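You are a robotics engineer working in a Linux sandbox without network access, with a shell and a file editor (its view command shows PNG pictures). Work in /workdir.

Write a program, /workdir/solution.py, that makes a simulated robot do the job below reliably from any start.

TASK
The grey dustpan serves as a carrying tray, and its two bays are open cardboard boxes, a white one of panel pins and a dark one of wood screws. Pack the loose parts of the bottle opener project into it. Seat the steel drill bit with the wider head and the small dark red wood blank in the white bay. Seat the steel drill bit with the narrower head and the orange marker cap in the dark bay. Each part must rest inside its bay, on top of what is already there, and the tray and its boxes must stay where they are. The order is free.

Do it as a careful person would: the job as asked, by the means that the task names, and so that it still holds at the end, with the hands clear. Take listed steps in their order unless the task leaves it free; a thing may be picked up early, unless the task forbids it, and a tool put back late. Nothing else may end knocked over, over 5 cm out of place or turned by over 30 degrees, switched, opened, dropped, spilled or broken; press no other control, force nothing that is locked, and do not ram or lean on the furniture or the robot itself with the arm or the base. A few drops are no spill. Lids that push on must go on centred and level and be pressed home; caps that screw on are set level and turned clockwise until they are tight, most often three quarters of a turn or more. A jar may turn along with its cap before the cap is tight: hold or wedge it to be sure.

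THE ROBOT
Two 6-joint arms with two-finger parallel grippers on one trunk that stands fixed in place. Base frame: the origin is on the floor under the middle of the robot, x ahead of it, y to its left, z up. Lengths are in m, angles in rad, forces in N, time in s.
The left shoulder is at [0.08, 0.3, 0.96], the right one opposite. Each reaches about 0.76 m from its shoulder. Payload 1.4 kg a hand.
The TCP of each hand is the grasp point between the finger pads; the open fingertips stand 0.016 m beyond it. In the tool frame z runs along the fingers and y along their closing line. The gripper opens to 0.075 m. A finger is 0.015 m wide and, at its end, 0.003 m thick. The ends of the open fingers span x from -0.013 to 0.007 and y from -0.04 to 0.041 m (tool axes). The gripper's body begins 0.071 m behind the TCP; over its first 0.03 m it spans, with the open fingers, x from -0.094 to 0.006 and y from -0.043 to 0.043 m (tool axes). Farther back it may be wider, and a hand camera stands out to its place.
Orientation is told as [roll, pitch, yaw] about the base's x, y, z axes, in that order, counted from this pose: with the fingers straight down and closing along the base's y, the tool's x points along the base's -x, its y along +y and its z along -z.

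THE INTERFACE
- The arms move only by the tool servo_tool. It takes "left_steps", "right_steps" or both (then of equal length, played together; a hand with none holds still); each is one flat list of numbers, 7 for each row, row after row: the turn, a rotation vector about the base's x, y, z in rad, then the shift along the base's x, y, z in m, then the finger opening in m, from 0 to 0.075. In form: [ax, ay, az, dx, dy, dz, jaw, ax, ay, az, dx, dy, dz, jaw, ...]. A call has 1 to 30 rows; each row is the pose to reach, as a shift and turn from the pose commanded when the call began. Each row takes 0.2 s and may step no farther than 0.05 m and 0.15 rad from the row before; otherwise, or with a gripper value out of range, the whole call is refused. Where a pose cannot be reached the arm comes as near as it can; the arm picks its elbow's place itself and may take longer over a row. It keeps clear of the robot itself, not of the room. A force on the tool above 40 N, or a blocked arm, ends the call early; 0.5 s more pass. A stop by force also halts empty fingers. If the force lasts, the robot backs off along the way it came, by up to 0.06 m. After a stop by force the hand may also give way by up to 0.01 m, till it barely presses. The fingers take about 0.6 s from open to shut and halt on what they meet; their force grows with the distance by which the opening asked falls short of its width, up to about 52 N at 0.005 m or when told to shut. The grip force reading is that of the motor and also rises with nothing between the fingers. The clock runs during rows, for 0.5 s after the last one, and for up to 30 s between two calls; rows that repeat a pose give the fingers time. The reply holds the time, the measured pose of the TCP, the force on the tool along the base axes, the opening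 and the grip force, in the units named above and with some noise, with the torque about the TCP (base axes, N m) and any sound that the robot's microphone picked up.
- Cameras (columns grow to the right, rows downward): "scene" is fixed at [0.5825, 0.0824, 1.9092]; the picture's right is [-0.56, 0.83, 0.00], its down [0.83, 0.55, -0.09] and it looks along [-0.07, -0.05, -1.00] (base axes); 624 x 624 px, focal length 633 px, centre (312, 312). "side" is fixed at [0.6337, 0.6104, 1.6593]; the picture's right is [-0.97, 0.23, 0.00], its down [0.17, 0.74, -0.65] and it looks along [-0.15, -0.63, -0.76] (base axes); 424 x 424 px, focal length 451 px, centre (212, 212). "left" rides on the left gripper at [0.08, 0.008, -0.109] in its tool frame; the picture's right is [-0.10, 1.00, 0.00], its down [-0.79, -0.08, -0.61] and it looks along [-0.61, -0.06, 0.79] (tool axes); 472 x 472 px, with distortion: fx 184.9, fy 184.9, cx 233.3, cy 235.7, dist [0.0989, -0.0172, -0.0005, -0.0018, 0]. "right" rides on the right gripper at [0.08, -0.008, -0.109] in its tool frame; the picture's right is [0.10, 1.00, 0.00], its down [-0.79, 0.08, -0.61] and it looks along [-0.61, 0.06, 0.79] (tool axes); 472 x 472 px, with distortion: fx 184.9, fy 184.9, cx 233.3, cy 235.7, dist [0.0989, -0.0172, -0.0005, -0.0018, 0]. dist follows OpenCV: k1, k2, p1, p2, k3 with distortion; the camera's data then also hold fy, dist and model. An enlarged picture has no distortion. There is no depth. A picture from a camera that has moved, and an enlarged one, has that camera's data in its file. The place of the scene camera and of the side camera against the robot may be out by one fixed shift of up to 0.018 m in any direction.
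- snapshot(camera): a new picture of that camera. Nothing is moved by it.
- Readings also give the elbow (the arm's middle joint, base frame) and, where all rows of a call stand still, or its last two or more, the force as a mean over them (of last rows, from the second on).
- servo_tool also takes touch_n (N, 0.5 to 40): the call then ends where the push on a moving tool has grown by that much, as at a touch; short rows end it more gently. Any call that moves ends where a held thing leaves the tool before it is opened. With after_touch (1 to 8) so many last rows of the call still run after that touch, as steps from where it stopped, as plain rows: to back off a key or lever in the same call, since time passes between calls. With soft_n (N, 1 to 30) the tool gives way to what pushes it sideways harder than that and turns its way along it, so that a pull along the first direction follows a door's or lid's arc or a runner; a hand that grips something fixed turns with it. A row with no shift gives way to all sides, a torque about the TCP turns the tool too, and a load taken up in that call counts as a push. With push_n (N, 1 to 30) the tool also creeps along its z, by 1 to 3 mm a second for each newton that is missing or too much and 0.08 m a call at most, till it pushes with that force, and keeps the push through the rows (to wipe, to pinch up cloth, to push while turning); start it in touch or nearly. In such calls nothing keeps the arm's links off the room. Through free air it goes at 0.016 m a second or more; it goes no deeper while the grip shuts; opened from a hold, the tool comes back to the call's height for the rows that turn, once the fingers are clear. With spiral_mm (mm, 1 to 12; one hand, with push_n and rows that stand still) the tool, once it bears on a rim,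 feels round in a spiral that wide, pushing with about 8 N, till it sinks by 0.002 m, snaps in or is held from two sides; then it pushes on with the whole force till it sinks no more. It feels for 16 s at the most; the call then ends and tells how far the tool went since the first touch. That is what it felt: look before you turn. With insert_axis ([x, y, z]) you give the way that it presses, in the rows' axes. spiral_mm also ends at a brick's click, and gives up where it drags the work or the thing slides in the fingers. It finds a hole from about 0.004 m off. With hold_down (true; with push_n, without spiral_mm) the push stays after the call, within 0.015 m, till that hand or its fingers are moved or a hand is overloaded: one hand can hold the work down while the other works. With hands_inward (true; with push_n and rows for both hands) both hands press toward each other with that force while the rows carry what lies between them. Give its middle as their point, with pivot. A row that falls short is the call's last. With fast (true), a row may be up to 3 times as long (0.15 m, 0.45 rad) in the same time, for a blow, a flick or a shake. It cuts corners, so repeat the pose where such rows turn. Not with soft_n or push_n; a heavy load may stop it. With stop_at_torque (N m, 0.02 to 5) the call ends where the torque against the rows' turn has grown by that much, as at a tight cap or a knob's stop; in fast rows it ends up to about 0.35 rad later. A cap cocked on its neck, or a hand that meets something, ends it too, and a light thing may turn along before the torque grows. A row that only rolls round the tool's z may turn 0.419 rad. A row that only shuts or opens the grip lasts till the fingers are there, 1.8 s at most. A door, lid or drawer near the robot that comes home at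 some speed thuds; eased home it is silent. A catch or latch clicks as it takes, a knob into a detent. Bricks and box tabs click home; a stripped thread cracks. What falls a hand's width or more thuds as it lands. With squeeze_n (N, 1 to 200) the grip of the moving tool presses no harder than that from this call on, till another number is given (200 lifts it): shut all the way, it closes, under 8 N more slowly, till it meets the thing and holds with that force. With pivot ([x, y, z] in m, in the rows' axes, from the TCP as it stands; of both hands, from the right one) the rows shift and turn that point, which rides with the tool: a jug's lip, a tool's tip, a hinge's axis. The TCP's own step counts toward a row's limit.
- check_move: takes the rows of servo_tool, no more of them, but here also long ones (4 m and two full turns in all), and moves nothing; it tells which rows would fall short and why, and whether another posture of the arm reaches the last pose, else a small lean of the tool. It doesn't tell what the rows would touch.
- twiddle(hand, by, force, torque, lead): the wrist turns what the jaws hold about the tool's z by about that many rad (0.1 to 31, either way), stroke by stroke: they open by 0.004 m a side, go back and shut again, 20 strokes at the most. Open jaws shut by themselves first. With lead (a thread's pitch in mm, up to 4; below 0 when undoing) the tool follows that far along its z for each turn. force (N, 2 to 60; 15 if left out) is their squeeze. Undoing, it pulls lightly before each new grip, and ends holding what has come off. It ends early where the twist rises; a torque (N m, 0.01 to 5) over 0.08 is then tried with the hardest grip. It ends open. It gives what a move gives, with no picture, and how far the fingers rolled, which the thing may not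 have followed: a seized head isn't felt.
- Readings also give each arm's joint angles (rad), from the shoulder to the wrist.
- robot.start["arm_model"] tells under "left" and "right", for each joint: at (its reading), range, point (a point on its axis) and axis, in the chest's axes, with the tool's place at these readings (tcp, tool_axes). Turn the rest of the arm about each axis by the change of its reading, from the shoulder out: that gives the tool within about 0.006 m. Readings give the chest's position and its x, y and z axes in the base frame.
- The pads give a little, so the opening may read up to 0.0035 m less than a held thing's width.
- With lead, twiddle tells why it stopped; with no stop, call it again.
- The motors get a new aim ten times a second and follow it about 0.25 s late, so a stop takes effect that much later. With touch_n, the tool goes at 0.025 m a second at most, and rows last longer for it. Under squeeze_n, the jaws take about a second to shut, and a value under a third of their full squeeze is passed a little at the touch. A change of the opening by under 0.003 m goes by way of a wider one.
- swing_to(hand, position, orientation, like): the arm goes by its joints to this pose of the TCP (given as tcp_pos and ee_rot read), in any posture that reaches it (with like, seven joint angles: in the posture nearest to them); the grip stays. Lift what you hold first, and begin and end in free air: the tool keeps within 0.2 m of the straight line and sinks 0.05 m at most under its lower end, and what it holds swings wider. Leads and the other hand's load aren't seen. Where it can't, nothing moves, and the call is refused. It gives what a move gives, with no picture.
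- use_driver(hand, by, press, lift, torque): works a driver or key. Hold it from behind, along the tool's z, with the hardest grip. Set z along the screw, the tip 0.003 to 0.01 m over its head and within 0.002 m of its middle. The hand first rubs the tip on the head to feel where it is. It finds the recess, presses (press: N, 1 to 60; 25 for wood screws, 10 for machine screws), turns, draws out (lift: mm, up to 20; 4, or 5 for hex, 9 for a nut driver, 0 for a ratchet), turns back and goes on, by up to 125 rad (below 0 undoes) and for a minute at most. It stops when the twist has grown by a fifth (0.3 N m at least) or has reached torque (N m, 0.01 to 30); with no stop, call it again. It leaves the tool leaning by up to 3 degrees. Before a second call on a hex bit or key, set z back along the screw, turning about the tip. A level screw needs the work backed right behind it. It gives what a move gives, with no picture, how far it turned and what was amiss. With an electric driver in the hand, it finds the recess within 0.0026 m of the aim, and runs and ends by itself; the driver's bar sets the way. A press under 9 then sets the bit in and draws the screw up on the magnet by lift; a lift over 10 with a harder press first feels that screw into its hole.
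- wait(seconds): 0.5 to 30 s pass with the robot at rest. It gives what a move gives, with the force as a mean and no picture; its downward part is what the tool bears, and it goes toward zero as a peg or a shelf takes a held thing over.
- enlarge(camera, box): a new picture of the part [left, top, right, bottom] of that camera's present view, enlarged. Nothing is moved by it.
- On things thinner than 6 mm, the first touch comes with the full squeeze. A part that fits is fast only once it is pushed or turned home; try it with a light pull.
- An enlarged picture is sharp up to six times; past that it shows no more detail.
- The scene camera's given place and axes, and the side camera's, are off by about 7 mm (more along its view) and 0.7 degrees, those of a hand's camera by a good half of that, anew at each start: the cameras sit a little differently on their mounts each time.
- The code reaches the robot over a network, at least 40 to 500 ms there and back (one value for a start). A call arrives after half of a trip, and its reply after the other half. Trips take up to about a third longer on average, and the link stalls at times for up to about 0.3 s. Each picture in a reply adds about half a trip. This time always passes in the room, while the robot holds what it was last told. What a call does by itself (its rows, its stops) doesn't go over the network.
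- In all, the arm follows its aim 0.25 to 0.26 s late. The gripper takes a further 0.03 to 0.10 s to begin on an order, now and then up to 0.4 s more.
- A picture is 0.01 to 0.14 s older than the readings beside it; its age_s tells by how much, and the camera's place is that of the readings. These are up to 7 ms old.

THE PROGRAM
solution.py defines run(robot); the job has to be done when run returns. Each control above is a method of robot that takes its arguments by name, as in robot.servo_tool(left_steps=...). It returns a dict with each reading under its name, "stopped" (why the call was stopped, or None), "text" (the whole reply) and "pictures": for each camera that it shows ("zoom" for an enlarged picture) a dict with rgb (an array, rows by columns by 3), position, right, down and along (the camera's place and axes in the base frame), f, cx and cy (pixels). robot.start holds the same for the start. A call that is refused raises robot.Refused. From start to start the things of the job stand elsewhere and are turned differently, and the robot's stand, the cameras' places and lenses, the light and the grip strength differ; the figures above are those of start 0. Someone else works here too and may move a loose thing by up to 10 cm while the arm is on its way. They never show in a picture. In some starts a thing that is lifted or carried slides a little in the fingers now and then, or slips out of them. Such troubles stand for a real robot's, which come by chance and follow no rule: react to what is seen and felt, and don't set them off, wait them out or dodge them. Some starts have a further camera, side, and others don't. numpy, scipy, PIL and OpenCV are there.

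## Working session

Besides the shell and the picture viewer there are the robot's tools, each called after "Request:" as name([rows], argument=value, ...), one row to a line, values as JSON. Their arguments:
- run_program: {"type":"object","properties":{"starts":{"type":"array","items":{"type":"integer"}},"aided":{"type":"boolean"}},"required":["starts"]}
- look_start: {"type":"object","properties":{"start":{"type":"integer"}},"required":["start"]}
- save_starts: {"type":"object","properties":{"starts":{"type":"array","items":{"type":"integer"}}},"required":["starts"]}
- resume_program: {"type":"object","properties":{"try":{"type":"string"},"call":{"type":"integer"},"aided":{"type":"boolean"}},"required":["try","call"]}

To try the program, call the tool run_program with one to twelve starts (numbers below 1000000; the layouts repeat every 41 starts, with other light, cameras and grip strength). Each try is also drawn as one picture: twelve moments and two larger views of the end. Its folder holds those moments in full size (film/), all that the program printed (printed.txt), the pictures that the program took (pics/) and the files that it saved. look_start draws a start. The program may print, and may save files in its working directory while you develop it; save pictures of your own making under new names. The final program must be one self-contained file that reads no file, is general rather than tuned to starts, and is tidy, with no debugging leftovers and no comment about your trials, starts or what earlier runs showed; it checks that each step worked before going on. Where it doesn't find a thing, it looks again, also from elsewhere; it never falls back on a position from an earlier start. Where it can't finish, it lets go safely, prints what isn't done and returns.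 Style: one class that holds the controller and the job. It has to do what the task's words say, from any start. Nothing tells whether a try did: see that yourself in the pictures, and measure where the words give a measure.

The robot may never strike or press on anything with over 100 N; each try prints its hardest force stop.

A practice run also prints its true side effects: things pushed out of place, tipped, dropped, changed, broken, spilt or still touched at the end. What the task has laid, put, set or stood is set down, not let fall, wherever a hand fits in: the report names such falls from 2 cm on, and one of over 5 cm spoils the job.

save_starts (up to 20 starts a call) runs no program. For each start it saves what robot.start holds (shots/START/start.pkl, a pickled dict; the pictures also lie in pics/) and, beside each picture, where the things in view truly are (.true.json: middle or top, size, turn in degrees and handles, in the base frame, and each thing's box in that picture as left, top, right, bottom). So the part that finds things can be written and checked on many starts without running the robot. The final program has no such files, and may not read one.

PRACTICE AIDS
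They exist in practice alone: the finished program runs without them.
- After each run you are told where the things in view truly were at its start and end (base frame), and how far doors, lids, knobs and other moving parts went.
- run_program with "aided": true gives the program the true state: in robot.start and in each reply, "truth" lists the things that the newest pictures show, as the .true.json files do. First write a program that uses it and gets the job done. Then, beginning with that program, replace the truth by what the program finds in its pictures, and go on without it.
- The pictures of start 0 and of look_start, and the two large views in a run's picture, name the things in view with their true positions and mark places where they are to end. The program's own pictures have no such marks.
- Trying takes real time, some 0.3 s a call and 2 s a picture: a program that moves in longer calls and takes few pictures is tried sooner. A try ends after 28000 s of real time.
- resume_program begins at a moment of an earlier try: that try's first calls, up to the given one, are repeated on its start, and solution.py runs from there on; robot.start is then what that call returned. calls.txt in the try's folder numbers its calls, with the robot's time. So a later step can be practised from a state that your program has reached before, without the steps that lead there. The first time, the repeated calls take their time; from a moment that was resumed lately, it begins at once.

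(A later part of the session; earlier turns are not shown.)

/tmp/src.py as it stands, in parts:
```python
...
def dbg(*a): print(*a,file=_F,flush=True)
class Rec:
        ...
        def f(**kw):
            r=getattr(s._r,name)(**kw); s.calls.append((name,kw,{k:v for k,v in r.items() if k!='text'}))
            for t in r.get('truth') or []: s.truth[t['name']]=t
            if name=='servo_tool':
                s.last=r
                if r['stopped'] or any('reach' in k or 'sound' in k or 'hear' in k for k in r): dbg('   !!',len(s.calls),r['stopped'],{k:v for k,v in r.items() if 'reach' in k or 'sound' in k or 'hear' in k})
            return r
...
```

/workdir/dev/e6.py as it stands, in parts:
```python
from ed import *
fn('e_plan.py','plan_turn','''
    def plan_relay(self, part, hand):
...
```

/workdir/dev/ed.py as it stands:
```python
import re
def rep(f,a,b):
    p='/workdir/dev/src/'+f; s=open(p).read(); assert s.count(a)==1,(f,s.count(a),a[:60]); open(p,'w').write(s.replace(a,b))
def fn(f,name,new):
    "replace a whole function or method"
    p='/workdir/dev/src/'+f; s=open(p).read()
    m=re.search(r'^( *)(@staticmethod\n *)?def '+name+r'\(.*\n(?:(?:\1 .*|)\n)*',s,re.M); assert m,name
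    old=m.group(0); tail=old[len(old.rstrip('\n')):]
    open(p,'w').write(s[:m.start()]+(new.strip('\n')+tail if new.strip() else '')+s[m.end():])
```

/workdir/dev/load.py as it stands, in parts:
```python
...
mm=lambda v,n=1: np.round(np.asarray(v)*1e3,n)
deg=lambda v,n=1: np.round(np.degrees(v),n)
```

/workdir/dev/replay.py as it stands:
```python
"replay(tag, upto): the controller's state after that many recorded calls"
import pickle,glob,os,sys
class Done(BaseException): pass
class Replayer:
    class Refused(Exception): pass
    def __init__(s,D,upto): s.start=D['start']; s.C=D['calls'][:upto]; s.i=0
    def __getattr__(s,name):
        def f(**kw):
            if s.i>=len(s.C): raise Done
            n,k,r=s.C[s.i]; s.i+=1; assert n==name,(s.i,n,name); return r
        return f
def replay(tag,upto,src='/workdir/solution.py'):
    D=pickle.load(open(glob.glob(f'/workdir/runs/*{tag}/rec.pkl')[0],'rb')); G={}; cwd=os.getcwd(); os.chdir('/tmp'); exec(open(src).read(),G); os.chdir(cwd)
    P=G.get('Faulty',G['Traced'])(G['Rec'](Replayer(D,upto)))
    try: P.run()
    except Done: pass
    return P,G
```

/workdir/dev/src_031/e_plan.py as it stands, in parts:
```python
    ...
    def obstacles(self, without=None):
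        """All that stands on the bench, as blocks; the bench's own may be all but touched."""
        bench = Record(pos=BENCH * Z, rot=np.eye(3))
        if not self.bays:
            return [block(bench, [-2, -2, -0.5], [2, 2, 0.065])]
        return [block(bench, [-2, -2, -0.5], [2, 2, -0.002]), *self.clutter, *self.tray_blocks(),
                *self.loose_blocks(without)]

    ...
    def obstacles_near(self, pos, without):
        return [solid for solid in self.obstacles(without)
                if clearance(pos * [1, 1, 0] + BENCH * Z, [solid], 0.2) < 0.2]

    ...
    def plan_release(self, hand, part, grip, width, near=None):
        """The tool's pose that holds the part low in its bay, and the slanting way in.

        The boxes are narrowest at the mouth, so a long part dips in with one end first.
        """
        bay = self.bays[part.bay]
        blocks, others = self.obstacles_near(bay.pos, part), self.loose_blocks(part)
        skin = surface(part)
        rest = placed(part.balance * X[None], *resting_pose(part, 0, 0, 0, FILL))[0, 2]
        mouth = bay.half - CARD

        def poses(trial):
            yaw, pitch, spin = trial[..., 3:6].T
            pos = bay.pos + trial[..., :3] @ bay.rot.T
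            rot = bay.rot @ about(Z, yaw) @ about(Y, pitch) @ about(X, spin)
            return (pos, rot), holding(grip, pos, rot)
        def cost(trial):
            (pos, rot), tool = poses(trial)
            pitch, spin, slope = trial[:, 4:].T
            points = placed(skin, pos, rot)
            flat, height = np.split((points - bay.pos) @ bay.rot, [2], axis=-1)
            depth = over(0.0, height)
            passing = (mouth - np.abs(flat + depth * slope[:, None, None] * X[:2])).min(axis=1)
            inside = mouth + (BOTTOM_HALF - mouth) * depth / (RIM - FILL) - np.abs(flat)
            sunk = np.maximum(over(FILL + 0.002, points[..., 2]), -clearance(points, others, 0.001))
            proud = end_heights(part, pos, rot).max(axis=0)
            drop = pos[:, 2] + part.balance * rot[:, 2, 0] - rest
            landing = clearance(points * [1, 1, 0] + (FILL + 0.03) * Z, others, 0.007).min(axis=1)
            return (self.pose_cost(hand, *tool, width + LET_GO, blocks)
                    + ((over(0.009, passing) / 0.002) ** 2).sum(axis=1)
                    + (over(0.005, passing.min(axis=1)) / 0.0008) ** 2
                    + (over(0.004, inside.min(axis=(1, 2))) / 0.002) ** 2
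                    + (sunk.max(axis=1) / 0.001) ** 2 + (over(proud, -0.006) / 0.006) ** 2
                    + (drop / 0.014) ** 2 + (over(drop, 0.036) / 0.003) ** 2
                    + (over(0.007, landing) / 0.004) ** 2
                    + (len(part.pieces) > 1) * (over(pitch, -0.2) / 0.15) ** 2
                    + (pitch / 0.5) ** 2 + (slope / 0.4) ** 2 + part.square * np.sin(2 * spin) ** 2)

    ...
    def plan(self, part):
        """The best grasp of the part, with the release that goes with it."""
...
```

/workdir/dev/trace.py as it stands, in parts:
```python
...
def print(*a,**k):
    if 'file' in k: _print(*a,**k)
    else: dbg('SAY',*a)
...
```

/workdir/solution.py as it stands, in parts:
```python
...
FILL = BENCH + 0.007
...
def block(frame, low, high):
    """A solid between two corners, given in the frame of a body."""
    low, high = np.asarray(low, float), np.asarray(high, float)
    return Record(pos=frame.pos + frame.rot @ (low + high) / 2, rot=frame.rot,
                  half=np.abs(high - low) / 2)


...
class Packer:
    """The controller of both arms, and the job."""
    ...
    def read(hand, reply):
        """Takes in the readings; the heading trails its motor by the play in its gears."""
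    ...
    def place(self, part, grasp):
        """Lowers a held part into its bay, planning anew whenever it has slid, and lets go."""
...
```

Request:
run_program(starts=[1000,1001,1002,1003,1004,1005,1006,1007,1008,1009,1010,1011], aided=false)

```text
start 1000: the program ran to its end; ended at 279 s after 191 calls; force stops 0; side effects: none; picture: runs/034_start1000/film.png
truly, at the start (base frame, m): 35 mm Forstner bit middle [0.588, 0.158, 0.912], turned -90.0 degrees; box of panel pins middle [0.62, 0.0, 0.93], turned -90.0 degrees; red hardwood blank middle [0.684, 0.258, 0.91], turned 111.0 degrees; 20 mm Forstner bit middle [0.633, -0.231, 0.908], turned -90.0 degrees; box of wood screws middle [0.62, -0.113, 0.93], turned -90.0 degrees; orange marker cap middle [0.521, -0.256, 0.906], turned 0.0 degrees; black marker cap middle [0.582, -0.424, 0.907], turned -167.0 degrees; wax tin middle [0.632, 0.4, 0.916], turned -90.0 degrees; wax tin lid middle [0.632, 0.4, 0.931], turned -90.0 degrees; black marker middle [0.596, -0.482, 0.906], turned -167.0 degrees; dustpan middle [0.582, -0.051, 0.932], turned 0.0 degrees; top tool unit drawer middle [0.709, -0.36, 0.779], slid to 0.0 (shut 0.0, open 0.475); cotton rag middle [0.645, 0.608, 0.901], its own corners [[0.532, 0.697, 0.901], [0.554, 0.501, 0.901], [0.751, 0.522, 0.901], [0.729, 0.718, 0.901]], 100% lying open; second tool unit drawer middle [0.709, -0.36, 0.635], slid to 0.0 (shut 0.0, open 0.475); left finish cupboard door middle [0.511, 0.459, 0.511], turned to 0.0 degrees (shut 0.0, open 108.0); right finish cupboard door middle [0.511, 0.121, 0.511], turned to 0.0 degrees (shut 0.0, open 108.0)
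truly, at the end (base frame, m): 35 mm Forstner bit middle [0.636, -0.008, 0.919], turned -142.0 degrees; box of panel pins middle [0.621, 0.0, 0.93], turned -90.0 degrees; red hardwood blank middle [0.618, -0.02, 0.927], turned 37.0 degrees; 20 mm Forstner bit middle [0.626, -0.119, 0.915], turned -161.0 degrees; box of wood screws middle [0.62, -0.113, 0.93], turned -90.0 degrees; orange marker cap middle [0.638, -0.106, 0.913], turned 8.0 degrees; black marker cap middle [0.582, -0.424, 0.907], turned -167.0 degrees; black marker middle [0.596, -0.482, 0.906], turned -167.0 degrees; wax tin lid middle [0.632, 0.4, 0.931], turned -90.0 degrees; wax tin middle [0.632, 0.4, 0.916], turned -90.0 degrees; cotton rag middle [0.645, 0.608, 0.901], its own corners [[0.532, 0.697, 0.901], [0.554, 0.501, 0.901], [0.751, 0.522, 0.901], [0.729, 0.718, 0.901]], 100% lying open
truly, parts that move: top tool unit drawer slides from 0 (shut) to 475 (open) mm: 0 at the start, 0 to 0 on the way, 0 at the end; second tool unit drawer slides from 0 (shut) to 475 (open) mm: 0 at the start, 0 to 0 on the way, 0 at the end; left finish cupboard door turns from 0 (shut) to 108 (open) degrees: 0 at the start, 0 to 0 on the way, 0 at the end; right finish cupboard door turns from 0 (shut) to 108 (open) degrees: 0 at the start, 0 to 0 on the way, 0 at the end
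The wide drill bit is seated in the white bay.
The wood blank is seated in the white bay.
The narrow drill bit is seated in the dark bay.
The marker cap is seated in the dark bay.

start 1001: the program ran to its end; ended at 286 s after 202 calls; force stops 0; side effects: none; picture: runs/034_start1001/film.png
truly, at the start (base frame, m): 35 mm Forstner bit middle [0.538, 0.108, 0.912], turned -90.0 degrees; box of panel pins middle [0.57, -0.05, 0.93], turned -90.0 degrees; red hardwood blank middle [0.697, 0.139, 0.91], turned -112.0 degrees; 20 mm Forstner bit middle [0.583, -0.281, 0.908], turned -90.0 degrees; box of wood screws middle [0.57, -0.163, 0.93], turned -90.0 degrees; orange marker cap middle [0.471, -0.306, 0.906], turned 0.0 degrees; black marker cap middle [0.532, -0.474, 0.907], turned -167.0 degrees; wax tin middle [0.582, 0.35, 0.916], turned -90.0 degrees; wax tin lid middle [0.582, 0.35, 0.931], turned -90.0 degrees; dustpan middle [0.532, -0.101, 0.932], turned 0.0 degrees; black marker middle [0.546, -0.532, 0.906], turned -167.0 degrees; top tool unit drawer middle [0.659, -0.41, 0.779], slid to 0.0 (shut 0.0, open 0.475); cotton rag middle [0.595, 0.558, 0.901], its own corners [[0.482, 0.647, 0.901], [0.504, 0.451, 0.901], [0.701, 0.472, 0.901], [0.679, 0.668, 0.901]], 100% lying open; left finish cupboard door middle [0.461, 0.409, 0.511], turned to 0.0 degrees (shut 0.0, open 108.0); second tool unit drawer middle [0.659, -0.41, 0.635], slid to 0.0 (shut 0.0, open 0.475)
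truly, at the end (base frame, m): 35 mm Forstner bit middle [0.587, -0.057, 0.919], turned -23.0 degrees; box of panel pins middle [0.57, -0.051, 0.93], turned -90.0 degrees; red hardwood blank middle [0.556, -0.057, 0.918], turned -101.0 degrees; 20 mm Forstner bit middle [0.571, -0.168, 0.914], turned -173.0 degrees; box of wood screws middle [0.57, -0.163, 0.93], turned -90.0 degrees; orange marker cap middle [0.592, -0.175, 0.914], turned -178.0 degrees; black marker cap middle [0.532, -0.474, 0.907], turned -167.0 degrees; wax tin lid middle [0.582, 0.35, 0.931], turned -90.0 degrees; wax tin middle [0.582, 0.35, 0.916], turned -90.0 degrees; black marker middle [0.546, -0.532, 0.906], turned -167.0 degrees; dustpan middle [0.532, -0.101, 0.932], turned 0.0 degrees; top tool unit drawer middle [0.659, -0.41, 0.779], slid to 0.0 (shut 0.0, open 0.475)
truly, parts that move: top tool unit drawer slides from 0 (shut) to 475 (open) mm: 0 at the start, 0 to 0 on the way, 0 at the end; left finish cupboard door turns from 0 (shut) to 108 (open) degrees: 0 at the start, 0 to 0 on the way, 0 at the end; second tool unit drawer slides from 0 (shut) to 475 (open) mm: 0 at the start, 0 to 0 on the way, 0 at the end
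The wide drill bit is seated in the white bay.
The wood blank is seated in the white bay.
The narrow drill bit is seated in the dark bay.
The marker cap is seated in the dark bay.

start 1002: the program ran to its end; ended at 301 s after 199 calls; force stops 0; side effects: none; picture: runs/034_start1002/film.png
truly, at the start (base frame, m): 35 mm Forstner bit middle [0.588, 0.158, 0.912], turned -90.0 degrees; box of panel pins middle [0.62, 0.0, 0.93], turned -90.0 degrees; red hardwood blank middle [0.714, 0.274, 0.91], turned -14.0 degrees; 20 mm Forstner bit middle [0.633, -0.231, 0.908], turned -90.0 degrees; box of wood screws middle [0.62, -0.113, 0.93], turned -90.0 degrees; orange marker cap middle [0.521, -0.256, 0.906], turned 0.0 degrees; black marker cap middle [0.582, -0.424, 0.907], turned -167.0 degrees; wax tin middle [0.632, 0.4, 0.916], turned -90.0 degrees; wax tin lid middle [0.632, 0.4, 0.931], turned -90.0 degrees; black marker middle [0.596, -0.482, 0.906], turned -167.0 degrees; top tool unit drawer middle [0.709, -0.36, 0.779], slid to 0.0 (shut 0.0, open 0.475); dustpan middle [0.582, -0.051, 0.932], turned 0.0 degrees; cotton rag middle [0.645, 0.608, 0.901], its own corners [[0.532, 0.697, 0.901], [0.554, 0.501, 0.901], [0.751, 0.522, 0.901], [0.729, 0.718, 0.901]], 100% lying open; second tool unit drawer middle [0.709, -0.36, 0.635], slid to 0.0 (shut 0.0, open 0.475); left finish cupboard door middle [0.511, 0.459, 0.511], turned to 0.0 degrees (shut 0.0, open 108.0); right finish cupboard door middle [0.511, 0.121, 0.511], turned to 0.0 degrees (shut 0.0, open 108.0)
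truly, at the end (base frame, m): 35 mm Forstner bit middle [0.642, -0.007, 0.919], turned -22.0 degrees; box of panel pins middle [0.624, 0.0, 0.93], turned -88.0 degrees; red hardwood blank middle [0.61, -0.016, 0.918], turned -80.0 degrees; 20 mm Forstner bit middle [0.631, -0.111, 0.915], turned -9.0 degrees; box of wood screws middle [0.62, -0.114, 0.93], turned -89.0 degrees; orange marker cap middle [0.611, -0.113, 0.914], turned 9.0 degrees; black marker cap middle [0.582, -0.424, 0.907], turned -167.0 degrees; black marker middle [0.596, -0.482, 0.906], turned -167.0 degrees; wax tin lid middle [0.632, 0.4, 0.931], turned -90.0 degrees; wax tin middle [0.632, 0.4, 0.916], turned -90.0 degrees; cotton rag middle [0.645, 0.608, 0.901], its own corners [[0.532, 0.697, 0.901], [0.554, 0.501, 0.901], [0.751, 0.522, 0.901], [0.729, 0.718, 0.901]], 100% lying open
truly, parts that move: top tool unit drawer slides from 0 (shut) to 475 (open) mm: 0 at the start, 0 to 0 on the way, 0 at the end; second tool unit drawer slides from 0 (shut) to 475 (open) mm: 0 at the start, 0 to 0 on the way, 0 at the end; left finish cupboard door turns from 0 (shut) to 108 (open) degrees: 0 at the start, 0 to 0 on the way, 0 at the end; right finish cupboard door turns from 0 (shut) to 108 (open) degrees: 0 at the start, 0 to 0 on the way, 0 at the end
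The wide drill bit is seated in the white bay.
The wood blank is seated in the white bay.
The narrow drill bit is seated in the dark bay.
The marker cap is seated in the dark bay.

start 1003: the program ran to its end; ended at 347 s after 239 calls; force stops 0; side effects: none; picture: runs/034_start1003/film.png
truly, at the start (base frame, m): 35 mm Forstner bit middle [0.588, 0.158, 0.912], turned -90.0 degrees; box of panel pins middle [0.62, 0.0, 0.93], turned -90.0 degrees; red hardwood blank middle [0.733, 0.13, 0.91], turned -80.0 degrees; 20 mm Forstner bit middle [0.633, -0.231, 0.908], turned -90.0 degrees; box of wood screws middle [0.62, -0.113, 0.93], turned -90.0 degrees; orange marker cap middle [0.521, -0.256, 0.906], turned 0.0 degrees; black marker cap middle [0.582, -0.424, 0.907], turned -167.0 degrees; wax tin middle [0.632, 0.4, 0.916], turned -90.0 degrees; wax tin lid middle [0.632, 0.4, 0.931], turned -90.0 degrees; black marker middle [0.596, -0.482, 0.906], turned -167.0 degrees; top tool unit drawer middle [0.709, -0.36, 0.779], slid to 0.0 (shut 0.0, open 0.475); dustpan middle [0.582, -0.051, 0.932], turned 0.0 degrees; cotton rag middle [0.645, 0.608, 0.901], its own corners [[0.532, 0.697, 0.901], [0.554, 0.501, 0.901], [0.751, 0.522, 0.901], [0.729, 0.718, 0.901]], 100% lying open; second tool unit drawer middle [0.709, -0.36, 0.635], slid to 0.0 (shut 0.0, open 0.475); left finish cupboard door middle [0.511, 0.459, 0.511], turned to 0.0 degrees (shut 0.0, open 108.0); right finish cupboard door middle [0.511, 0.121, 0.511], turned to 0.0 degrees (shut 0.0, open 108.0)
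truly, at the end (base frame, m): 35 mm Forstner bit middle [0.636, -0.01, 0.919], turned -154.0 degrees; box of panel pins middle [0.621, -0.002, 0.93], turned -89.0 degrees; red hardwood blank middle [0.607, -0.013, 0.917], turned -85.0 degrees; 20 mm Forstner bit middle [0.63, -0.119, 0.915], turned 11.0 degrees; box of wood screws middle [0.621, -0.114, 0.93], turned -90.0 degrees; orange marker cap middle [0.647, -0.112, 0.915], turned -179.0 degrees; black marker cap middle [0.582, -0.424, 0.907], turned -167.0 degrees; black marker middle [0.596, -0.482, 0.906], turned -167.0 degrees; wax tin lid middle [0.632, 0.4, 0.931], turned -90.0 degrees; wax tin middle [0.632, 0.4, 0.916], turned -90.0 degrees
truly, parts that move: top tool unit drawer slides from 0 (shut) to 475 (open) mm: 0 at the start, 0 to 0 on the way, 0 at the end; second tool unit drawer slides from 0 (shut) to 475 (open) mm: 0 at the start, 0 to 0 on the way, 0 at the end; left finish cupboard door turns from 0 (shut) to 108 (open) degrees: 0 at the start, 0 to 0 on the way, 0 at the end; right finish cupboard door turns from 0 (shut) to 108 (open) degrees: 0 at the start, 0 to 0 on the way, 0 at the end
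The wide drill bit is seated in the white bay.
The wood blank is seated in the white bay.
The narrow drill bit is seated in the dark bay.
The marker cap is seated in the dark bay.

start 1004: the program ran to its end; ended at 365 s after 207 calls; force stops 0; side effects: none; picture: runs/034_start1004/film.png
truly, at the start (base frame, m): 35 mm Forstner bit middle [0.588, 0.108, 0.912], turned -90.0 degrees; box of panel pins middle [0.62, -0.05, 0.93], turned -90.0 degrees; red hardwood blank middle [0.576, 0.2, 0.91], turned -56.0 degrees; 20 mm Forstner bit middle [0.633, -0.281, 0.908], turned -90.0 degrees; box of wood screws middle [0.62, -0.163, 0.93], turned -90.0 degrees; orange marker cap middle [0.521, -0.306, 0.906], turned 0.0 degrees; wax tin middle [0.632, 0.35, 0.916], turned -90.0 degrees; wax tin lid middle [0.632, 0.35, 0.931], turned -90.0 degrees; black marker cap middle [0.582, -0.474, 0.907], turned -167.0 degrees; dustpan middle [0.582, -0.101, 0.932], turned 0.0 degrees; black marker middle [0.596, -0.532, 0.906], turned -167.0 degrees; top tool unit drawer middle [0.709, -0.41, 0.779], slid to 0.0 (shut 0.0, open 0.475); cotton rag middle [0.645, 0.558, 0.901], its own corners [[0.532, 0.647, 0.901], [0.554, 0.451, 0.901], [0.751, 0.472, 0.901], [0.729, 0.668, 0.901]], 100% lying open; left finish cupboard door middle [0.511, 0.409, 0.511], turned to 0.0 degrees (shut 0.0, open 108.0); second tool unit drawer middle [0.709, -0.41, 0.635], slid to 0.0 (shut 0.0, open 0.475); battery charger middle [0.842, -0.32, 0.92], turned -90.0 degrees
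truly, at the end (base frame, m): 35 mm Forstner bit middle [0.639, -0.054, 0.919], turned -142.0 degrees; box of panel pins middle [0.62, -0.05, 0.93], turned -90.0 degrees; red hardwood blank middle [0.608, -0.067, 0.918], turned -86.0 degrees; 20 mm Forstner bit middle [0.621, -0.167, 0.914], turned -160.0 degrees; box of wood screws middle [0.62, -0.163, 0.93], turned -90.0 degrees; orange marker cap middle [0.645, -0.169, 0.913], turned 180.0 degrees; black marker cap middle [0.582, -0.474, 0.907], turned -167.0 degrees; wax tin lid middle [0.632, 0.35, 0.931], turned -90.0 degrees; wax tin middle [0.632, 0.35, 0.916], turned -90.0 degrees; black marker middle [0.596, -0.532, 0.906], turned -167.0 degrees; cotton rag middle [0.645, 0.558, 0.901], its own corners [[0.532, 0.647, 0.901], [0.554, 0.451, 0.901], [0.751, 0.472, 0.901], [0.729, 0.668, 0.901]], 100% lying open
truly, parts that move: top tool unit drawer slides from 0 (shut) to 475 (open) mm: 0 at the start, 0 to 0 on the way, 0 at the end; left finish cupboard door turns from 0 (shut) to 108 (open) degrees: 0 at the start, 0 to 0 on the way, 0 at the end; second tool unit drawer slides from 0 (shut) to 475 (open) mm: 0 at the start, 0 to 0 on the way, 0 at the end
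The wide drill bit is seated in the white bay.
The wood blank is seated in the white bay.
The narrow drill bit is seated in the dark bay.
The marker cap is seated in the dark bay.

start 1005: the program ran to its end; ended at 433 s after 253 calls; force stops 0; side effects: none; picture: runs/034_start1005/film.png
truly, at the start (base frame, m): 35 mm Forstner bit middle [0.638, 0.208, 0.912], turned -90.0 degrees; box of panel pins middle [0.67, 0.05, 0.93], turned -90.0 degrees; red hardwood blank middle [0.782, 0.256, 0.91], turned 41.0 degrees; 20 mm Forstner bit middle [0.683, -0.181, 0.908], turned -90.0 degrees; box of wood screws middle [0.67, -0.063, 0.93], turned -90.0 degrees; orange marker cap middle [0.571, -0.206, 0.906], turned 0.0 degrees; black marker cap middle [0.632, -0.374, 0.907], turned -167.0 degrees; black marker middle [0.646, -0.432, 0.906], turned -167.0 degrees; wax tin middle [0.682, 0.45, 0.916], turned -90.0 degrees; wax tin lid middle [0.682, 0.45, 0.931], turned -90.0 degrees; top tool unit drawer middle [0.759, -0.31, 0.779], slid to 0.0 (shut 0.0, open 0.475); dustpan middle [0.632, -0.001, 0.932], turned 0.0 degrees; right finish cupboard door middle [0.561, 0.171, 0.511], turned to 0.0 degrees (shut 0.0, open 108.0); second tool unit drawer middle [0.759, -0.31, 0.635], slid to 0.0 (shut 0.0, open 0.475)
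truly, at the end (base frame, m): 35 mm Forstner bit middle [0.686, 0.043, 0.919], turned -21.0 degrees; box of panel pins middle [0.67, 0.05, 0.93], turned -90.0 degrees; red hardwood blank middle [0.666, 0.032, 0.927], turned 47.0 degrees; 20 mm Forstner bit middle [0.695, -0.063, 0.915], turned -8.0 degrees; box of wood screws middle [0.67, -0.063, 0.93], turned -90.0 degrees; orange marker cap middle [0.654, -0.057, 0.913], turned -176.0 degrees; black marker cap middle [0.632, -0.374, 0.907], turned -167.0 degrees; black marker middle [0.646, -0.432, 0.906], turned -167.0 degrees; wax tin lid middle [0.682, 0.45, 0.931], turned -90.0 degrees; wax tin middle [0.682, 0.45, 0.916], turned -90.0 degrees
truly, parts that move: top tool unit drawer slides from 0 (shut) to 475 (open) mm: 0 at the start, 0 to 0 on the way, 0 at the end; right finish cupboard door turns from 0 (shut) to 108 (open) degrees: 0 at the start, 0 to 0 on the way, 0 at the end; second tool unit drawer slides from 0 (shut) to 475 (open) mm: 0 at the start, 0 to 0 on the way, 0 at the end
The wide drill bit is seated in the white bay.
The wood blank is seated in the white bay.
The narrow drill bit is seated in the dark bay.
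The marker cap is seated in the dark bay.

start 1006: the program ran to its end; ended at 277 s after 197 calls; force stops 0; side effects: none; picture: runs/034_start1006/film.png
truly, at the start (base frame, m): 35 mm Forstner bit middle [0.588, 0.158, 0.912], turned -90.0 degrees; box of panel pins middle [0.62, 0.0, 0.93], turned -90.0 degrees; red hardwood blank middle [0.723, 0.26, 0.91], turned -91.0 degrees; 20 mm Forstner bit middle [0.633, -0.231, 0.908], turned -90.0 degrees; box of wood screws middle [0.62, -0.113, 0.93], turned -90.0 degrees; orange marker cap middle [0.521, -0.256, 0.906], turned 0.0 degrees; black marker cap middle [0.582, -0.424, 0.907], turned -167.0 degrees; wax tin middle [0.632, 0.4, 0.916], turned -90.0 degrees; wax tin lid middle [0.632, 0.4, 0.931], turned -90.0 degrees; black marker middle [0.596, -0.482, 0.906], turned -167.0 degrees; top tool unit drawer middle [0.709, -0.36, 0.779], slid to 0.0 (shut 0.0, open 0.475); dustpan middle [0.582, -0.051, 0.932], turned 0.0 degrees; cotton rag middle [0.645, 0.608, 0.901], its own corners [[0.532, 0.697, 0.901], [0.554, 0.501, 0.901], [0.751, 0.522, 0.901], [0.729, 0.718, 0.901]], 100% lying open; second tool unit drawer middle [0.709, -0.36, 0.635], slid to 0.0 (shut 0.0, open 0.475); left finish cupboard door middle [0.511, 0.459, 0.511], turned to 0.0 degrees (shut 0.0, open 108.0); right finish cupboard door middle [0.511, 0.121, 0.511], turned to 0.0 degrees (shut 0.0, open 108.0)
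truly, at the end (base frame, m): 35 mm Forstner bit middle [0.637, -0.007, 0.919], turned -140.0 degrees; box of panel pins middle [0.621, 0.0, 0.93], turned -90.0 degrees; red hardwood blank middle [0.606, -0.009, 0.918], turned -98.0 degrees; 20 mm Forstner bit middle [0.638, -0.108, 0.915], turned 6.0 degrees; box of wood screws middle [0.62, -0.114, 0.93], turned -90.0 degrees; orange marker cap middle [0.603, -0.114, 0.913], turned 171.0 degrees; black marker cap middle [0.582, -0.424, 0.907], turned -167.0 degrees; black marker middle [0.596, -0.482, 0.906], turned -167.0 degrees; wax tin lid middle [0.632, 0.4, 0.931], turned -90.0 degrees; wax tin middle [0.632, 0.4, 0.916], turned -90.0 degrees; cotton rag middle [0.645, 0.608, 0.901], its own corners [[0.532, 0.697, 0.901], [0.554, 0.501, 0.901], [0.751, 0.522, 0.901], [0.729, 0.718, 0.901]], 100% lying open
truly, parts that move: top tool unit drawer slides from 0 (shut) to 475 (open) mm: 0 at the start, 0 to 0 on the way, 0 at the end; second tool unit drawer slides from 0 (shut) to 475 (open) mm: 0 at the start, 0 to 0 on the way, 0 at the end; left finish cupboard door turns from 0 (shut) to 108 (open) degrees: 0 at the start, 0 to 0 on the way, 0 at the end; right finish cupboard door turns from 0 (shut) to 108 (open) degrees: 0 at the start, 0 to 0 on the way, 0 at the end
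The wide drill bit is seated in the white bay.
The wood blank is seated in the white bay.
The narrow drill bit is seated in the dark bay.
The marker cap is seated in the dark bay.

start 1007: the program ran to its end; ended at 300 s after 211 calls; force stops 0; side effects: none; picture: runs/034_start1007/film.png
truly, at the start (base frame, m): 35 mm Forstner bit middle [0.588, 0.158, 0.912], turned -90.0 degrees; box of panel pins middle [0.62, 0.0, 0.93], turned -90.0 degrees; red hardwood blank middle [0.722, 0.294, 0.91], turned 158.0 degrees; 20 mm Forstner bit middle [0.633, -0.231, 0.908], turned -90.0 degrees; box of wood screws middle [0.62, -0.113, 0.93], turned -90.0 degrees; orange marker cap middle [0.521, -0.256, 0.906], turned 0.0 degrees; black marker cap middle [0.582, -0.424, 0.907], turned -167.0 degrees; wax tin middle [0.632, 0.4, 0.916], turned -90.0 degrees; wax tin lid middle [0.632, 0.4, 0.931], turned -90.0 degrees; black marker middle [0.596, -0.482, 0.906], turned -167.0 degrees; top tool unit drawer middle [0.709, -0.36, 0.779], slid to 0.0 (shut 0.0, open 0.475); dustpan middle [0.582, -0.051, 0.932], turned 0.0 degrees; cotton rag middle [0.645, 0.608, 0.901], its own corners [[0.532, 0.697, 0.901], [0.554, 0.501, 0.901], [0.751, 0.522, 0.901], [0.729, 0.718, 0.901]], 100% lying open; second tool unit drawer middle [0.709, -0.36, 0.635], slid to 0.0 (shut 0.0, open 0.475); left finish cupboard door middle [0.511, 0.459, 0.511], turned to 0.0 degrees (shut 0.0, open 108.0); right finish cupboard door middle [0.511, 0.121, 0.511], turned to 0.0 degrees (shut 0.0, open 108.0)
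truly, at the end (base frame, m): 35 mm Forstner bit middle [0.624, -0.004, 0.919], turned -98.0 degrees; box of panel pins middle [0.622, 0.0, 0.93], turned -90.0 degrees; red hardwood blank middle [0.641, -0.015, 0.918], turned 90.0 degrees; 20 mm Forstner bit middle [0.62, -0.122, 0.915], turned -159.0 degrees; box of wood screws middle [0.62, -0.113, 0.93], turned -90.0 degrees; orange marker cap middle [0.645, -0.107, 0.915], turned 0.0 degrees; black marker cap middle [0.582, -0.424, 0.907], turned -167.0 degrees; black marker middle [0.596, -0.482, 0.906], turned -167.0 degrees; wax tin lid middle [0.632, 0.4, 0.931], turned -90.0 degrees; wax tin middle [0.632, 0.4, 0.916], turned -90.0 degrees; cotton rag middle [0.645, 0.608, 0.901], its own corners [[0.532, 0.697, 0.901], [0.554, 0.501, 0.901], [0.751, 0.522, 0.901], [0.729, 0.718, 0.901]], 100% lying open
truly, parts that move: top tool unit drawer slides from 0 (shut) to 475 (open) mm: 0 at the start, 0 to 0 on the way, 0 at the end; second tool unit drawer slides from 0 (shut) to 475 (open) mm: 0 at the start, 0 to 0 on the way, 0 at the end; left finish cupboard door turns from 0 (shut) to 108 (open) degrees: 0 at the start, 0 to 0 on the way, 0 at the end; right finish cupboard door turns from 0 (shut) to 108 (open) degrees: 0 at the start, 0 to 0 on the way, 0 at the end
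The wide drill bit is seated in the white bay.
The wood blank is seated in the white bay.
The narrow drill bit is seated in the dark bay.
The marker cap is seated in the dark bay.

start 1008: the program ran to its end; ended at 354 s after 237 calls; force stops 0; side effects: none; picture: runs/034_start1008/film.png
truly, at the start (base frame, m): 35 mm Forstner bit middle [0.638, 0.208, 0.912], turned -90.0 degrees; box of panel pins middle [0.67, 0.05, 0.93], turned -90.0 degrees; red hardwood blank middle [0.836, 0.277, 0.91], turned 88.0 degrees; 20 mm Forstner bit middle [0.683, -0.181, 0.908], turned -90.0 degrees; box of wood screws middle [0.67, -0.063, 0.93], turned -90.0 degrees; orange marker cap middle [0.571, -0.206, 0.906], turned 0.0 degrees; black marker cap middle [0.632, -0.374, 0.907], turned -167.0 degrees; black marker middle [0.646, -0.432, 0.906], turned -167.0 degrees; wax tin middle [0.682, 0.45, 0.916], turned -90.0 degrees; wax tin lid middle [0.682, 0.45, 0.931], turned -90.0 degrees; top tool unit drawer middle [0.759, -0.31, 0.779], slid to 0.0 (shut 0.0, open 0.475); dustpan middle [0.632, -0.001, 0.932], turned 0.0 degrees; right finish cupboard door middle [0.561, 0.171, 0.511], turned to 0.0 degrees (shut 0.0, open 108.0); second tool unit drawer middle [0.759, -0.31, 0.635], slid to 0.0 (shut 0.0, open 0.475)
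truly, at the end (base frame, m): 35 mm Forstner bit middle [0.687, 0.044, 0.919], turned -32.0 degrees; box of panel pins middle [0.671, 0.048, 0.93], turned -90.0 degrees; red hardwood blank middle [0.658, 0.041, 0.918], turned 76.0 degrees; 20 mm Forstner bit middle [0.691, -0.063, 0.915], turned -1.0 degrees; box of wood screws middle [0.668, -0.064, 0.93], turned -89.0 degrees; orange marker cap middle [0.674, -0.057, 0.914], turned 5.0 degrees; black marker cap middle [0.632, -0.374, 0.907], turned -167.0 degrees; black marker middle [0.646, -0.432, 0.906], turned -167.0 degrees; wax tin lid middle [0.682, 0.45, 0.931], turned -90.0 degrees; wax tin middle [0.682, 0.45, 0.916], turned -90.0 degrees
truly, parts that move: top tool unit drawer slides from 0 (shut) to 475 (open) mm: 0 at the start, 0 to 0 on the way, 0 at the end; right finish cupboard door turns from 0 (shut) to 108 (open) degrees: 0 at the start, 0 to 0 on the way, 0 at the end; second tool unit drawer slides from 0 (shut) to 475 (open) mm: 0 at the start, 0 to 0 on the way, 0 at the end
The wide drill bit is seated in the white bay.
The wood blank is seated in the white bay.
The narrow drill bit is seated in the dark bay.
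The marker cap is seated in the dark bay.

start 1009: the program ran to its end; ended at 368 s after 244 calls; force stops 0; side effects: none; picture: runs/034_start1009/film.png
truly, at the start (base frame, m): 35 mm Forstner bit middle [0.588, 0.108, 0.912], turned -90.0 degrees; box of panel pins middle [0.62, -0.05, 0.93], turned -90.0 degrees; red hardwood blank middle [0.62, 0.196, 0.91], turned -87.0 degrees; 20 mm Forstner bit middle [0.633, -0.281, 0.908], turned -90.0 degrees; box of wood screws middle [0.62, -0.163, 0.93], turned -90.0 degrees; orange marker cap middle [0.521, -0.306, 0.906], turned 0.0 degrees; wax tin middle [0.632, 0.35, 0.916], turned -90.0 degrees; wax tin lid middle [0.632, 0.35, 0.931], turned -90.0 degrees; black marker cap middle [0.582, -0.474, 0.907], turned -167.0 degrees; dustpan middle [0.582, -0.101, 0.932], turned 0.0 degrees; black marker middle [0.596, -0.532, 0.906], turned -167.0 degrees; top tool unit drawer middle [0.709, -0.41, 0.779], slid to 0.0 (shut 0.0, open 0.475); cotton rag middle [0.645, 0.558, 0.901], its own corners [[0.532, 0.647, 0.901], [0.554, 0.451, 0.901], [0.751, 0.472, 0.901], [0.729, 0.668, 0.901]], 100% lying open; left finish cupboard door middle [0.511, 0.409, 0.511], turned to 0.0 degrees (shut 0.0, open 108.0); second tool unit drawer middle [0.709, -0.41, 0.635], slid to 0.0 (shut 0.0, open 0.475); battery charger middle [0.842, -0.32, 0.92], turned -90.0 degrees
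truly, at the end (base frame, m): 35 mm Forstner bit middle [0.619, -0.053, 0.919], turned 46.0 degrees; box of panel pins middle [0.62, -0.049, 0.93], turned -90.0 degrees; red hardwood blank middle [0.602, -0.039, 0.924], turned -90.0 degrees; 20 mm Forstner bit middle [0.621, -0.171, 0.914], turned -162.0 degrees; box of wood screws middle [0.621, -0.164, 0.93], turned -90.0 degrees; orange marker cap middle [0.638, -0.159, 0.913], turned 6.0 degrees; black marker cap middle [0.582, -0.474, 0.907], turned -167.0 degrees; wax tin lid middle [0.632, 0.35, 0.931], turned -90.0 degrees; wax tin middle [0.632, 0.35, 0.916], turned -90.0 degrees; black marker middle [0.596, -0.532, 0.906], turned -167.0 degrees; cotton rag middle [0.645, 0.558, 0.901], its own corners [[0.532, 0.647, 0.901], [0.554, 0.451, 0.901], [0.751, 0.472, 0.901], [0.729, 0.668, 0.901]], 100% lying open; dustpan middle [0.582, -0.101, 0.932], turned 0.0 degrees
truly, parts that move: top tool unit drawer slides from 0 (shut) to 475 (open) mm: 0 at the start, 0 to 0 on the way, 0 at the end; left finish cupboard door turns from 0 (shut) to 108 (open) degrees: 0 at the start, 0 to 0 on the way, 0 at the end; second tool unit drawer slides from 0 (shut) to 475 (open) mm: 0 at the start, 0 to 0 on the way, 0 at the end; right finish cupboard door turns from 0 (shut) to 108 (open) degrees: 0 at the start, 0 to 0 on the way, 0 at the end
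The wide drill bit is seated in the white bay.
The wood blank is seated in the white bay.
The narrow drill bit is seated in the dark bay.
The marker cap is seated in the dark bay.

start 1010: the program ran to its end; ended at 310 s after 200 calls; force stops 0; side effects: none; picture: runs/034_start1010/film.png
truly, at the start (base frame, m): 35 mm Forstner bit middle [0.488, 0.158, 0.912], turned -90.0 degrees; box of panel pins middle [0.52, 0.0, 0.93], turned -90.0 degrees; red hardwood blank middle [0.672, 0.183, 0.91], turned 119.0 degrees; 20 mm Forstner bit middle [0.533, -0.231, 0.908], turned -90.0 degrees; box of wood screws middle [0.52, -0.113, 0.93], turned -90.0 degrees; orange marker cap middle [0.421, -0.256, 0.906], turned 0.0 degrees; black marker cap middle [0.482, -0.424, 0.907], turned -167.0 degrees; wax tin middle [0.532, 0.4, 0.916], turned -90.0 degrees; wax tin lid middle [0.532, 0.4, 0.931], turned -90.0 degrees; black marker middle [0.496, -0.482, 0.906], turned -167.0 degrees; top tool unit drawer middle [0.609, -0.36, 0.779], slid to 0.0 (shut 0.0, open 0.475); dustpan middle [0.482, -0.051, 0.932], turned 0.0 degrees; cotton rag middle [0.545, 0.608, 0.901], its own corners [[0.432, 0.697, 0.901], [0.454, 0.501, 0.901], [0.651, 0.522, 0.901], [0.629, 0.718, 0.901]], 100% lying open; second tool unit drawer middle [0.609, -0.36, 0.635], slid to 0.0 (shut 0.0, open 0.475); left finish cupboard door middle [0.411, 0.459, 0.511], turned to 0.0 degrees (shut 0.0, open 108.0); right finish cupboard door middle [0.411, 0.121, 0.511], turned to 0.0 degrees (shut 0.0, open 108.0)
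truly, at the end (base frame, m): 35 mm Forstner bit middle [0.534, -0.007, 0.919], turned -151.0 degrees; box of panel pins middle [0.521, 0.0, 0.93], turned -90.0 degrees; red hardwood blank middle [0.536, 0.004, 0.943], turned 86.0 degrees; 20 mm Forstner bit middle [0.513, -0.104, 0.914], turned 158.0 degrees; box of wood screws middle [0.52, -0.113, 0.93], turned -90.0 degrees; orange marker cap middle [0.544, -0.103, 0.914], turned 0.0 degrees; black marker cap middle [0.482, -0.424, 0.907], turned -167.0 degrees; wax tin lid middle [0.532, 0.4, 0.931], turned -90.0 degrees; black marker middle [0.496, -0.482, 0.906], turned -167.0 degrees; wax tin middle [0.532, 0.4, 0.916], turned -90.0 degrees; cotton rag middle [0.545, 0.608, 0.901], its own corners [[0.432, 0.697, 0.901], [0.454, 0.501, 0.901], [0.651, 0.522, 0.901], [0.629, 0.718, 0.901]], 100% lying open; top tool unit drawer middle [0.609, -0.36, 0.779], slid to 0.0 (shut 0.0, open 0.475); dustpan middle [0.482, -0.051, 0.932], turned 0.0 degrees
truly, parts that move: top tool unit drawer slides from 0 (shut) to 475 (open) mm: 0 at the start, 0 to 0 on the way, 0 at the end; second tool unit drawer slides from 0 (shut) to 475 (open) mm: 0 at the start, 0 to 0 on the way, 0 at the end; left finish cupboard door turns from 0 (shut) to 108 (open) degrees: 0 at the start, 0 to 0 on the way, 0 at the end; right finish cupboard door turns from 0 (shut) to 108 (open) degrees: 0 at the start, 0 to 0 on the way, 0 at the end
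The wide drill bit is seated in the white bay.
The wood blank is seated in the white bay.
The narrow drill bit is seated in the dark bay.
The marker cap is seated in the dark bay.

start 1011: the program ran to its end; ended at 343 s after 202 calls; force stops 0; side effects: none; picture: runs/034_start1011/film.png
truly, at the start (base frame, m): 35 mm Forstner bit middle [0.488, 0.258, 0.912], turned -90.0 degrees; box of panel pins middle [0.52, 0.1, 0.93], turned -90.0 degrees; red hardwood blank middle [0.63, 0.224, 0.91], turned -156.0 degrees; 20 mm Forstner bit middle [0.533, -0.131, 0.908], turned -90.0 degrees; box of wood screws middle [0.52, -0.013, 0.93], turned -90.0 degrees; orange marker cap middle [0.421, -0.156, 0.906], turned 0.0 degrees; black marker cap middle [0.482, -0.324, 0.907], turned -167.0 degrees; black marker middle [0.496, -0.382, 0.906], turned -167.0 degrees; wax tin middle [0.532, 0.5, 0.916], turned -90.0 degrees; wax tin lid middle [0.532, 0.5, 0.931], turned -90.0 degrees; top tool unit drawer middle [0.609, -0.26, 0.779], slid to 0.0 (shut 0.0, open 0.475); dustpan middle [0.482, 0.049, 0.932], turned 0.0 degrees; second tool unit drawer middle [0.609, -0.26, 0.635], slid to 0.0 (shut 0.0, open 0.475); right finish cupboard door middle [0.411, 0.221, 0.511], turned to 0.0 degrees (shut 0.0, open 108.0)
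truly, at the end (base frame, m): 35 mm Forstner bit middle [0.531, 0.107, 0.919], turned 17.0 degrees; box of panel pins middle [0.52, 0.1, 0.93], turned -90.0 degrees; red hardwood blank middle [0.506, 0.121, 0.918], turned -101.0 degrees; 20 mm Forstner bit middle [0.542, -0.009, 0.915], turned -6.0 degrees; box of wood screws middle [0.52, -0.013, 0.93], turned -90.0 degrees; orange marker cap middle [0.516, 0.0, 0.913], turned -3.0 degrees; black marker cap middle [0.482, -0.324, 0.907], turned -167.0 degrees; black marker middle [0.496, -0.382, 0.906], turned -167.0 degrees; wax tin lid middle [0.532, 0.5, 0.931], turned -90.0 degrees; wax tin middle [0.532, 0.5, 0.916], turned -90.0 degrees; top tool unit drawer middle [0.609, -0.26, 0.779], slid to 0.0 (shut 0.0, open 0.475); dustpan middle [0.482, 0.049, 0.932], turned 0.0 degrees; cotton rag middle [0.545, 0.708, 0.901], its own corners [[0.432, 0.797, 0.901], [0.454, 0.601, 0.901], [0.651, 0.622, 0.901], [0.629, 0.818, 0.901]], 100% lying open
truly, parts that move: top tool unit drawer slides from 0 (shut) to 475 (open) mm: 0 at the start, 0 to 0 on the way, 0 at the end; second tool unit drawer slides from 0 (shut) to 475 (open) mm: 0 at the start, 0 to 0 on the way, 0 at the end; right finish cupboard door turns from 0 (shut) to 108 (open) degrees: 0 at the start, 0 to 0 on the way, 0 at the end
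The wide drill bit is seated in the white bay.
The wood blank is seated in the white bay.
The narrow drill bit is seated in the dark bay.
The marker cap is seated in the dark bay.
```

```bash
cd /workdir; python - <<'E'
import glob,cv2,numpy as np,os
ims=[]
for d in sorted(glob.glob('runs/034_*')):
    fs=sorted(glob.glob(d+'/pics/*.png'))
    i=max(k for k,f in enumerate(fs) if f.endswith('_scene.png'))
    im=cv2.resize(cv2.imread(fs[i+1])[60:-60,60:-60],(330,330),interpolation=cv2.INTER_AREA); cv2.putText(im,d[-4:],(4,16),0,.55,(0,255,0),2); ims.append(im)
cv2.imwrite('dev/t.png',np.vstack([np.hstack(ims[i:i+4]) for i in range(0,12,4)]))
E
```

```text
(no output)
```

View /workdir/dev/t.png

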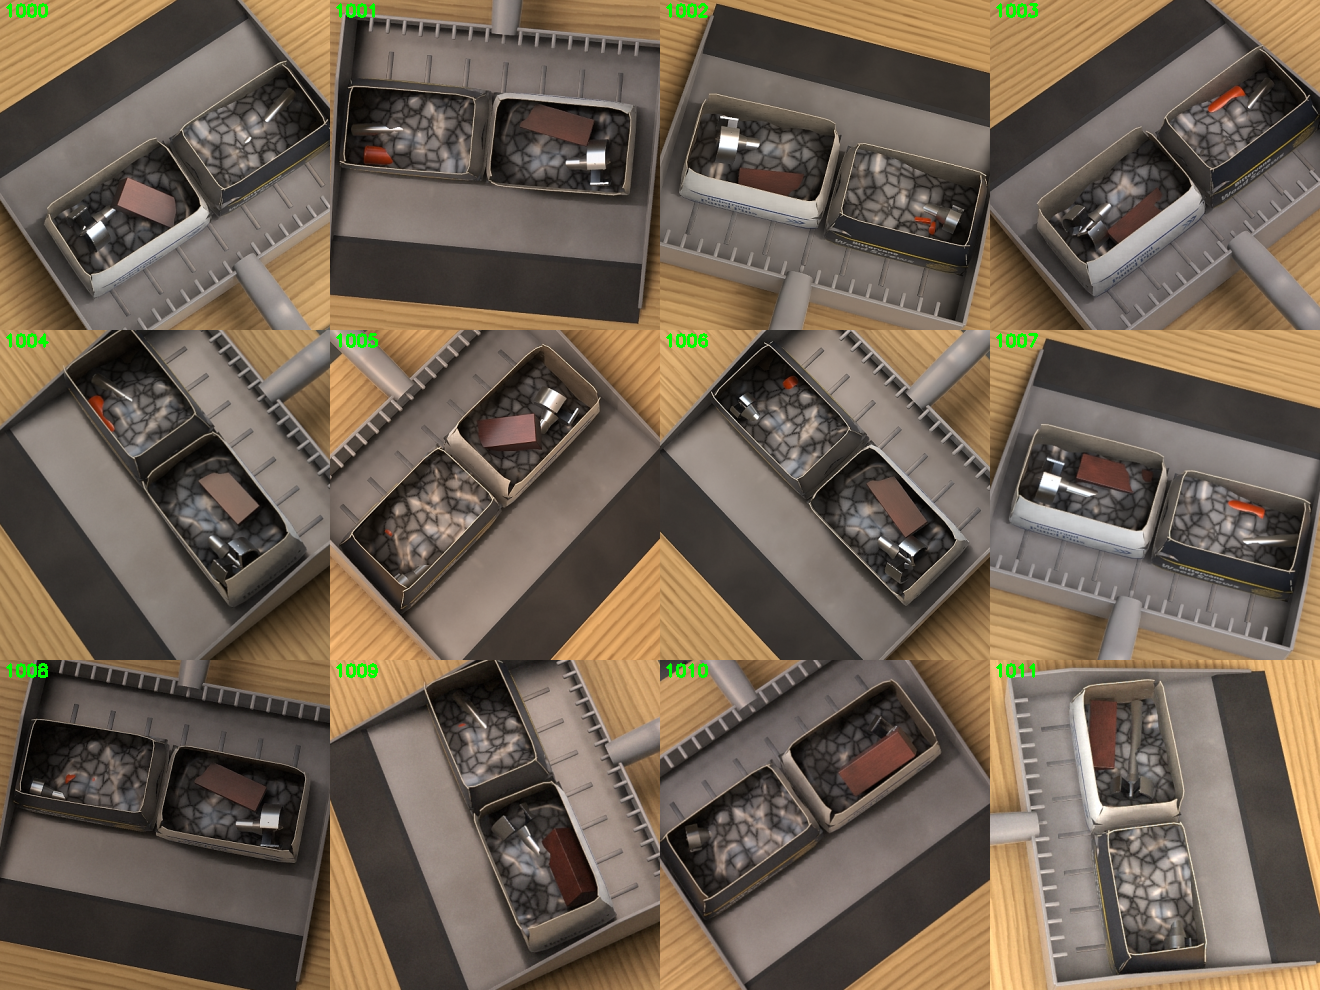

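```bash
cd /workdir/dev; cp -r src src_034; cp ../solution.py solution_034.py; python - <<'E'
from ed import *
fn('e_plan.py','loose_blocks','''
    def loose_blocks(self, without, sway=0.0):
        """The other parts as blocks, widened by as far as they may have rolled."""
        return [block(part, [start, -half - sway, -half], [end, half + sway, half])
                for part in self.parts
                if part.pos is not None and not (without and without.name == part.name)
                for start, end, half in part.pieces[:2]]
''')
rep('e_plan.py','''        blocks, others = self.obstacles_near(bay.pos, part), self.loose_blocks(part)
''','''        blocks = self.obstacles_near(bay.pos, part)
        others, rolled = self.loose_blocks(part), self.loose_blocks(part, sway=0.03)
''')
rep('e_plan.py','(FILL + 0.03) * Z, others, 0.007)','(FILL + 0.03) * Z, rolled, 0.007)')
E
cat > t73.py <<'E'
import load,re
from load import *
from replay import replay
for tag in sys.argv[1:]:
    n=[int(m[1]) for m in re.finditer(r'#(\d+) PLAN wood',open(f'/workdir/runs/{tag}/dbg.txt').read())][-1]
    P,G=replay(tag,n,f'/workdir/runs/{tag}/solution.py'); part=P.parts[1]; bay=P.bays['white']; bit=P.parts[0]
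    out=[tag,'head',mm((bit.pos+.0275*bit.rot[:,0]-bay.pos)@bay.rot,0)[:2]]
    Q=Packer.__new__(Packer); vars(Q).update(vars(P))
    for g in (G['Packer'].plan(P,part),Q.plan(part)): out+=['| w%d %.0f %.0f'%(g.width*1e3,g.cost,g.release.cost),mm(g.release.place[:3],0),deg(g.release.place[3:6],0)]
    print(*out,flush=True)
E
(python t73.py 030_start38 031_start307 031_start335 031_start325 2>&1 | grep head > /tmp/a.txt) & python t73.py 028_start26 031_start311 031_start329 031_start330 2>&1 | grep head; wait; cat /tmp/a.txt
```

```text
028_start26 head [19. -2.] | w56 21 16 [ 5. -8. -6.] [ -3. -14.   6.] | w56 21 16 [ 5. -4. -5.] [ -3. -11.   4.]
031_start311 head [22.  1.] | w56 14 10 [-10.  -5.  -1.] [171.   3.  11.] | w56 14 10 [-10.  -5.  -1.] [171.   3.  11.]
031_start329 head [-21.  -4.] | w56 19 15 [10. -3.  1.] [  3.  -2. -37.] | w56 19 15 [ 8. -4.  1.] [ -9.   0. -18.]
031_start330 head [-20.   2.] | w21 7 5 [ 13.  -9. -14.] [ -1.   2. -15.] | w21 7 7 [ 16.  -7. -13.] [ -7.  24. -16.]
030_start38 head [-20.  -3.] | w56 22 17 [-9.  0. -2.] [-14.   7.  -8.] | w56 22 18 [-8. -3. -2.] [-13.   6.  -9.]
031_start307 head [521. -20.] | w56 8 5 [-9. -3. -8.] [171.  -5.  30.] | w56 8 5 [-9. -3. -8.] [171.  -5.  30.]
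031_start335 head [-20.  -3.] | w56 18 14 [10.  8.  2.] [183.   3.  17.] | w56 20 16 [12. -1.  1.] [186.   3.  14.]
031_start325 head [-21.  -4.] | w56 19 15 [10. -1.  2.] [  2.  -2. -22.] | w21 19 17 [12. -4.  2.] [183.  18.  51.]
```

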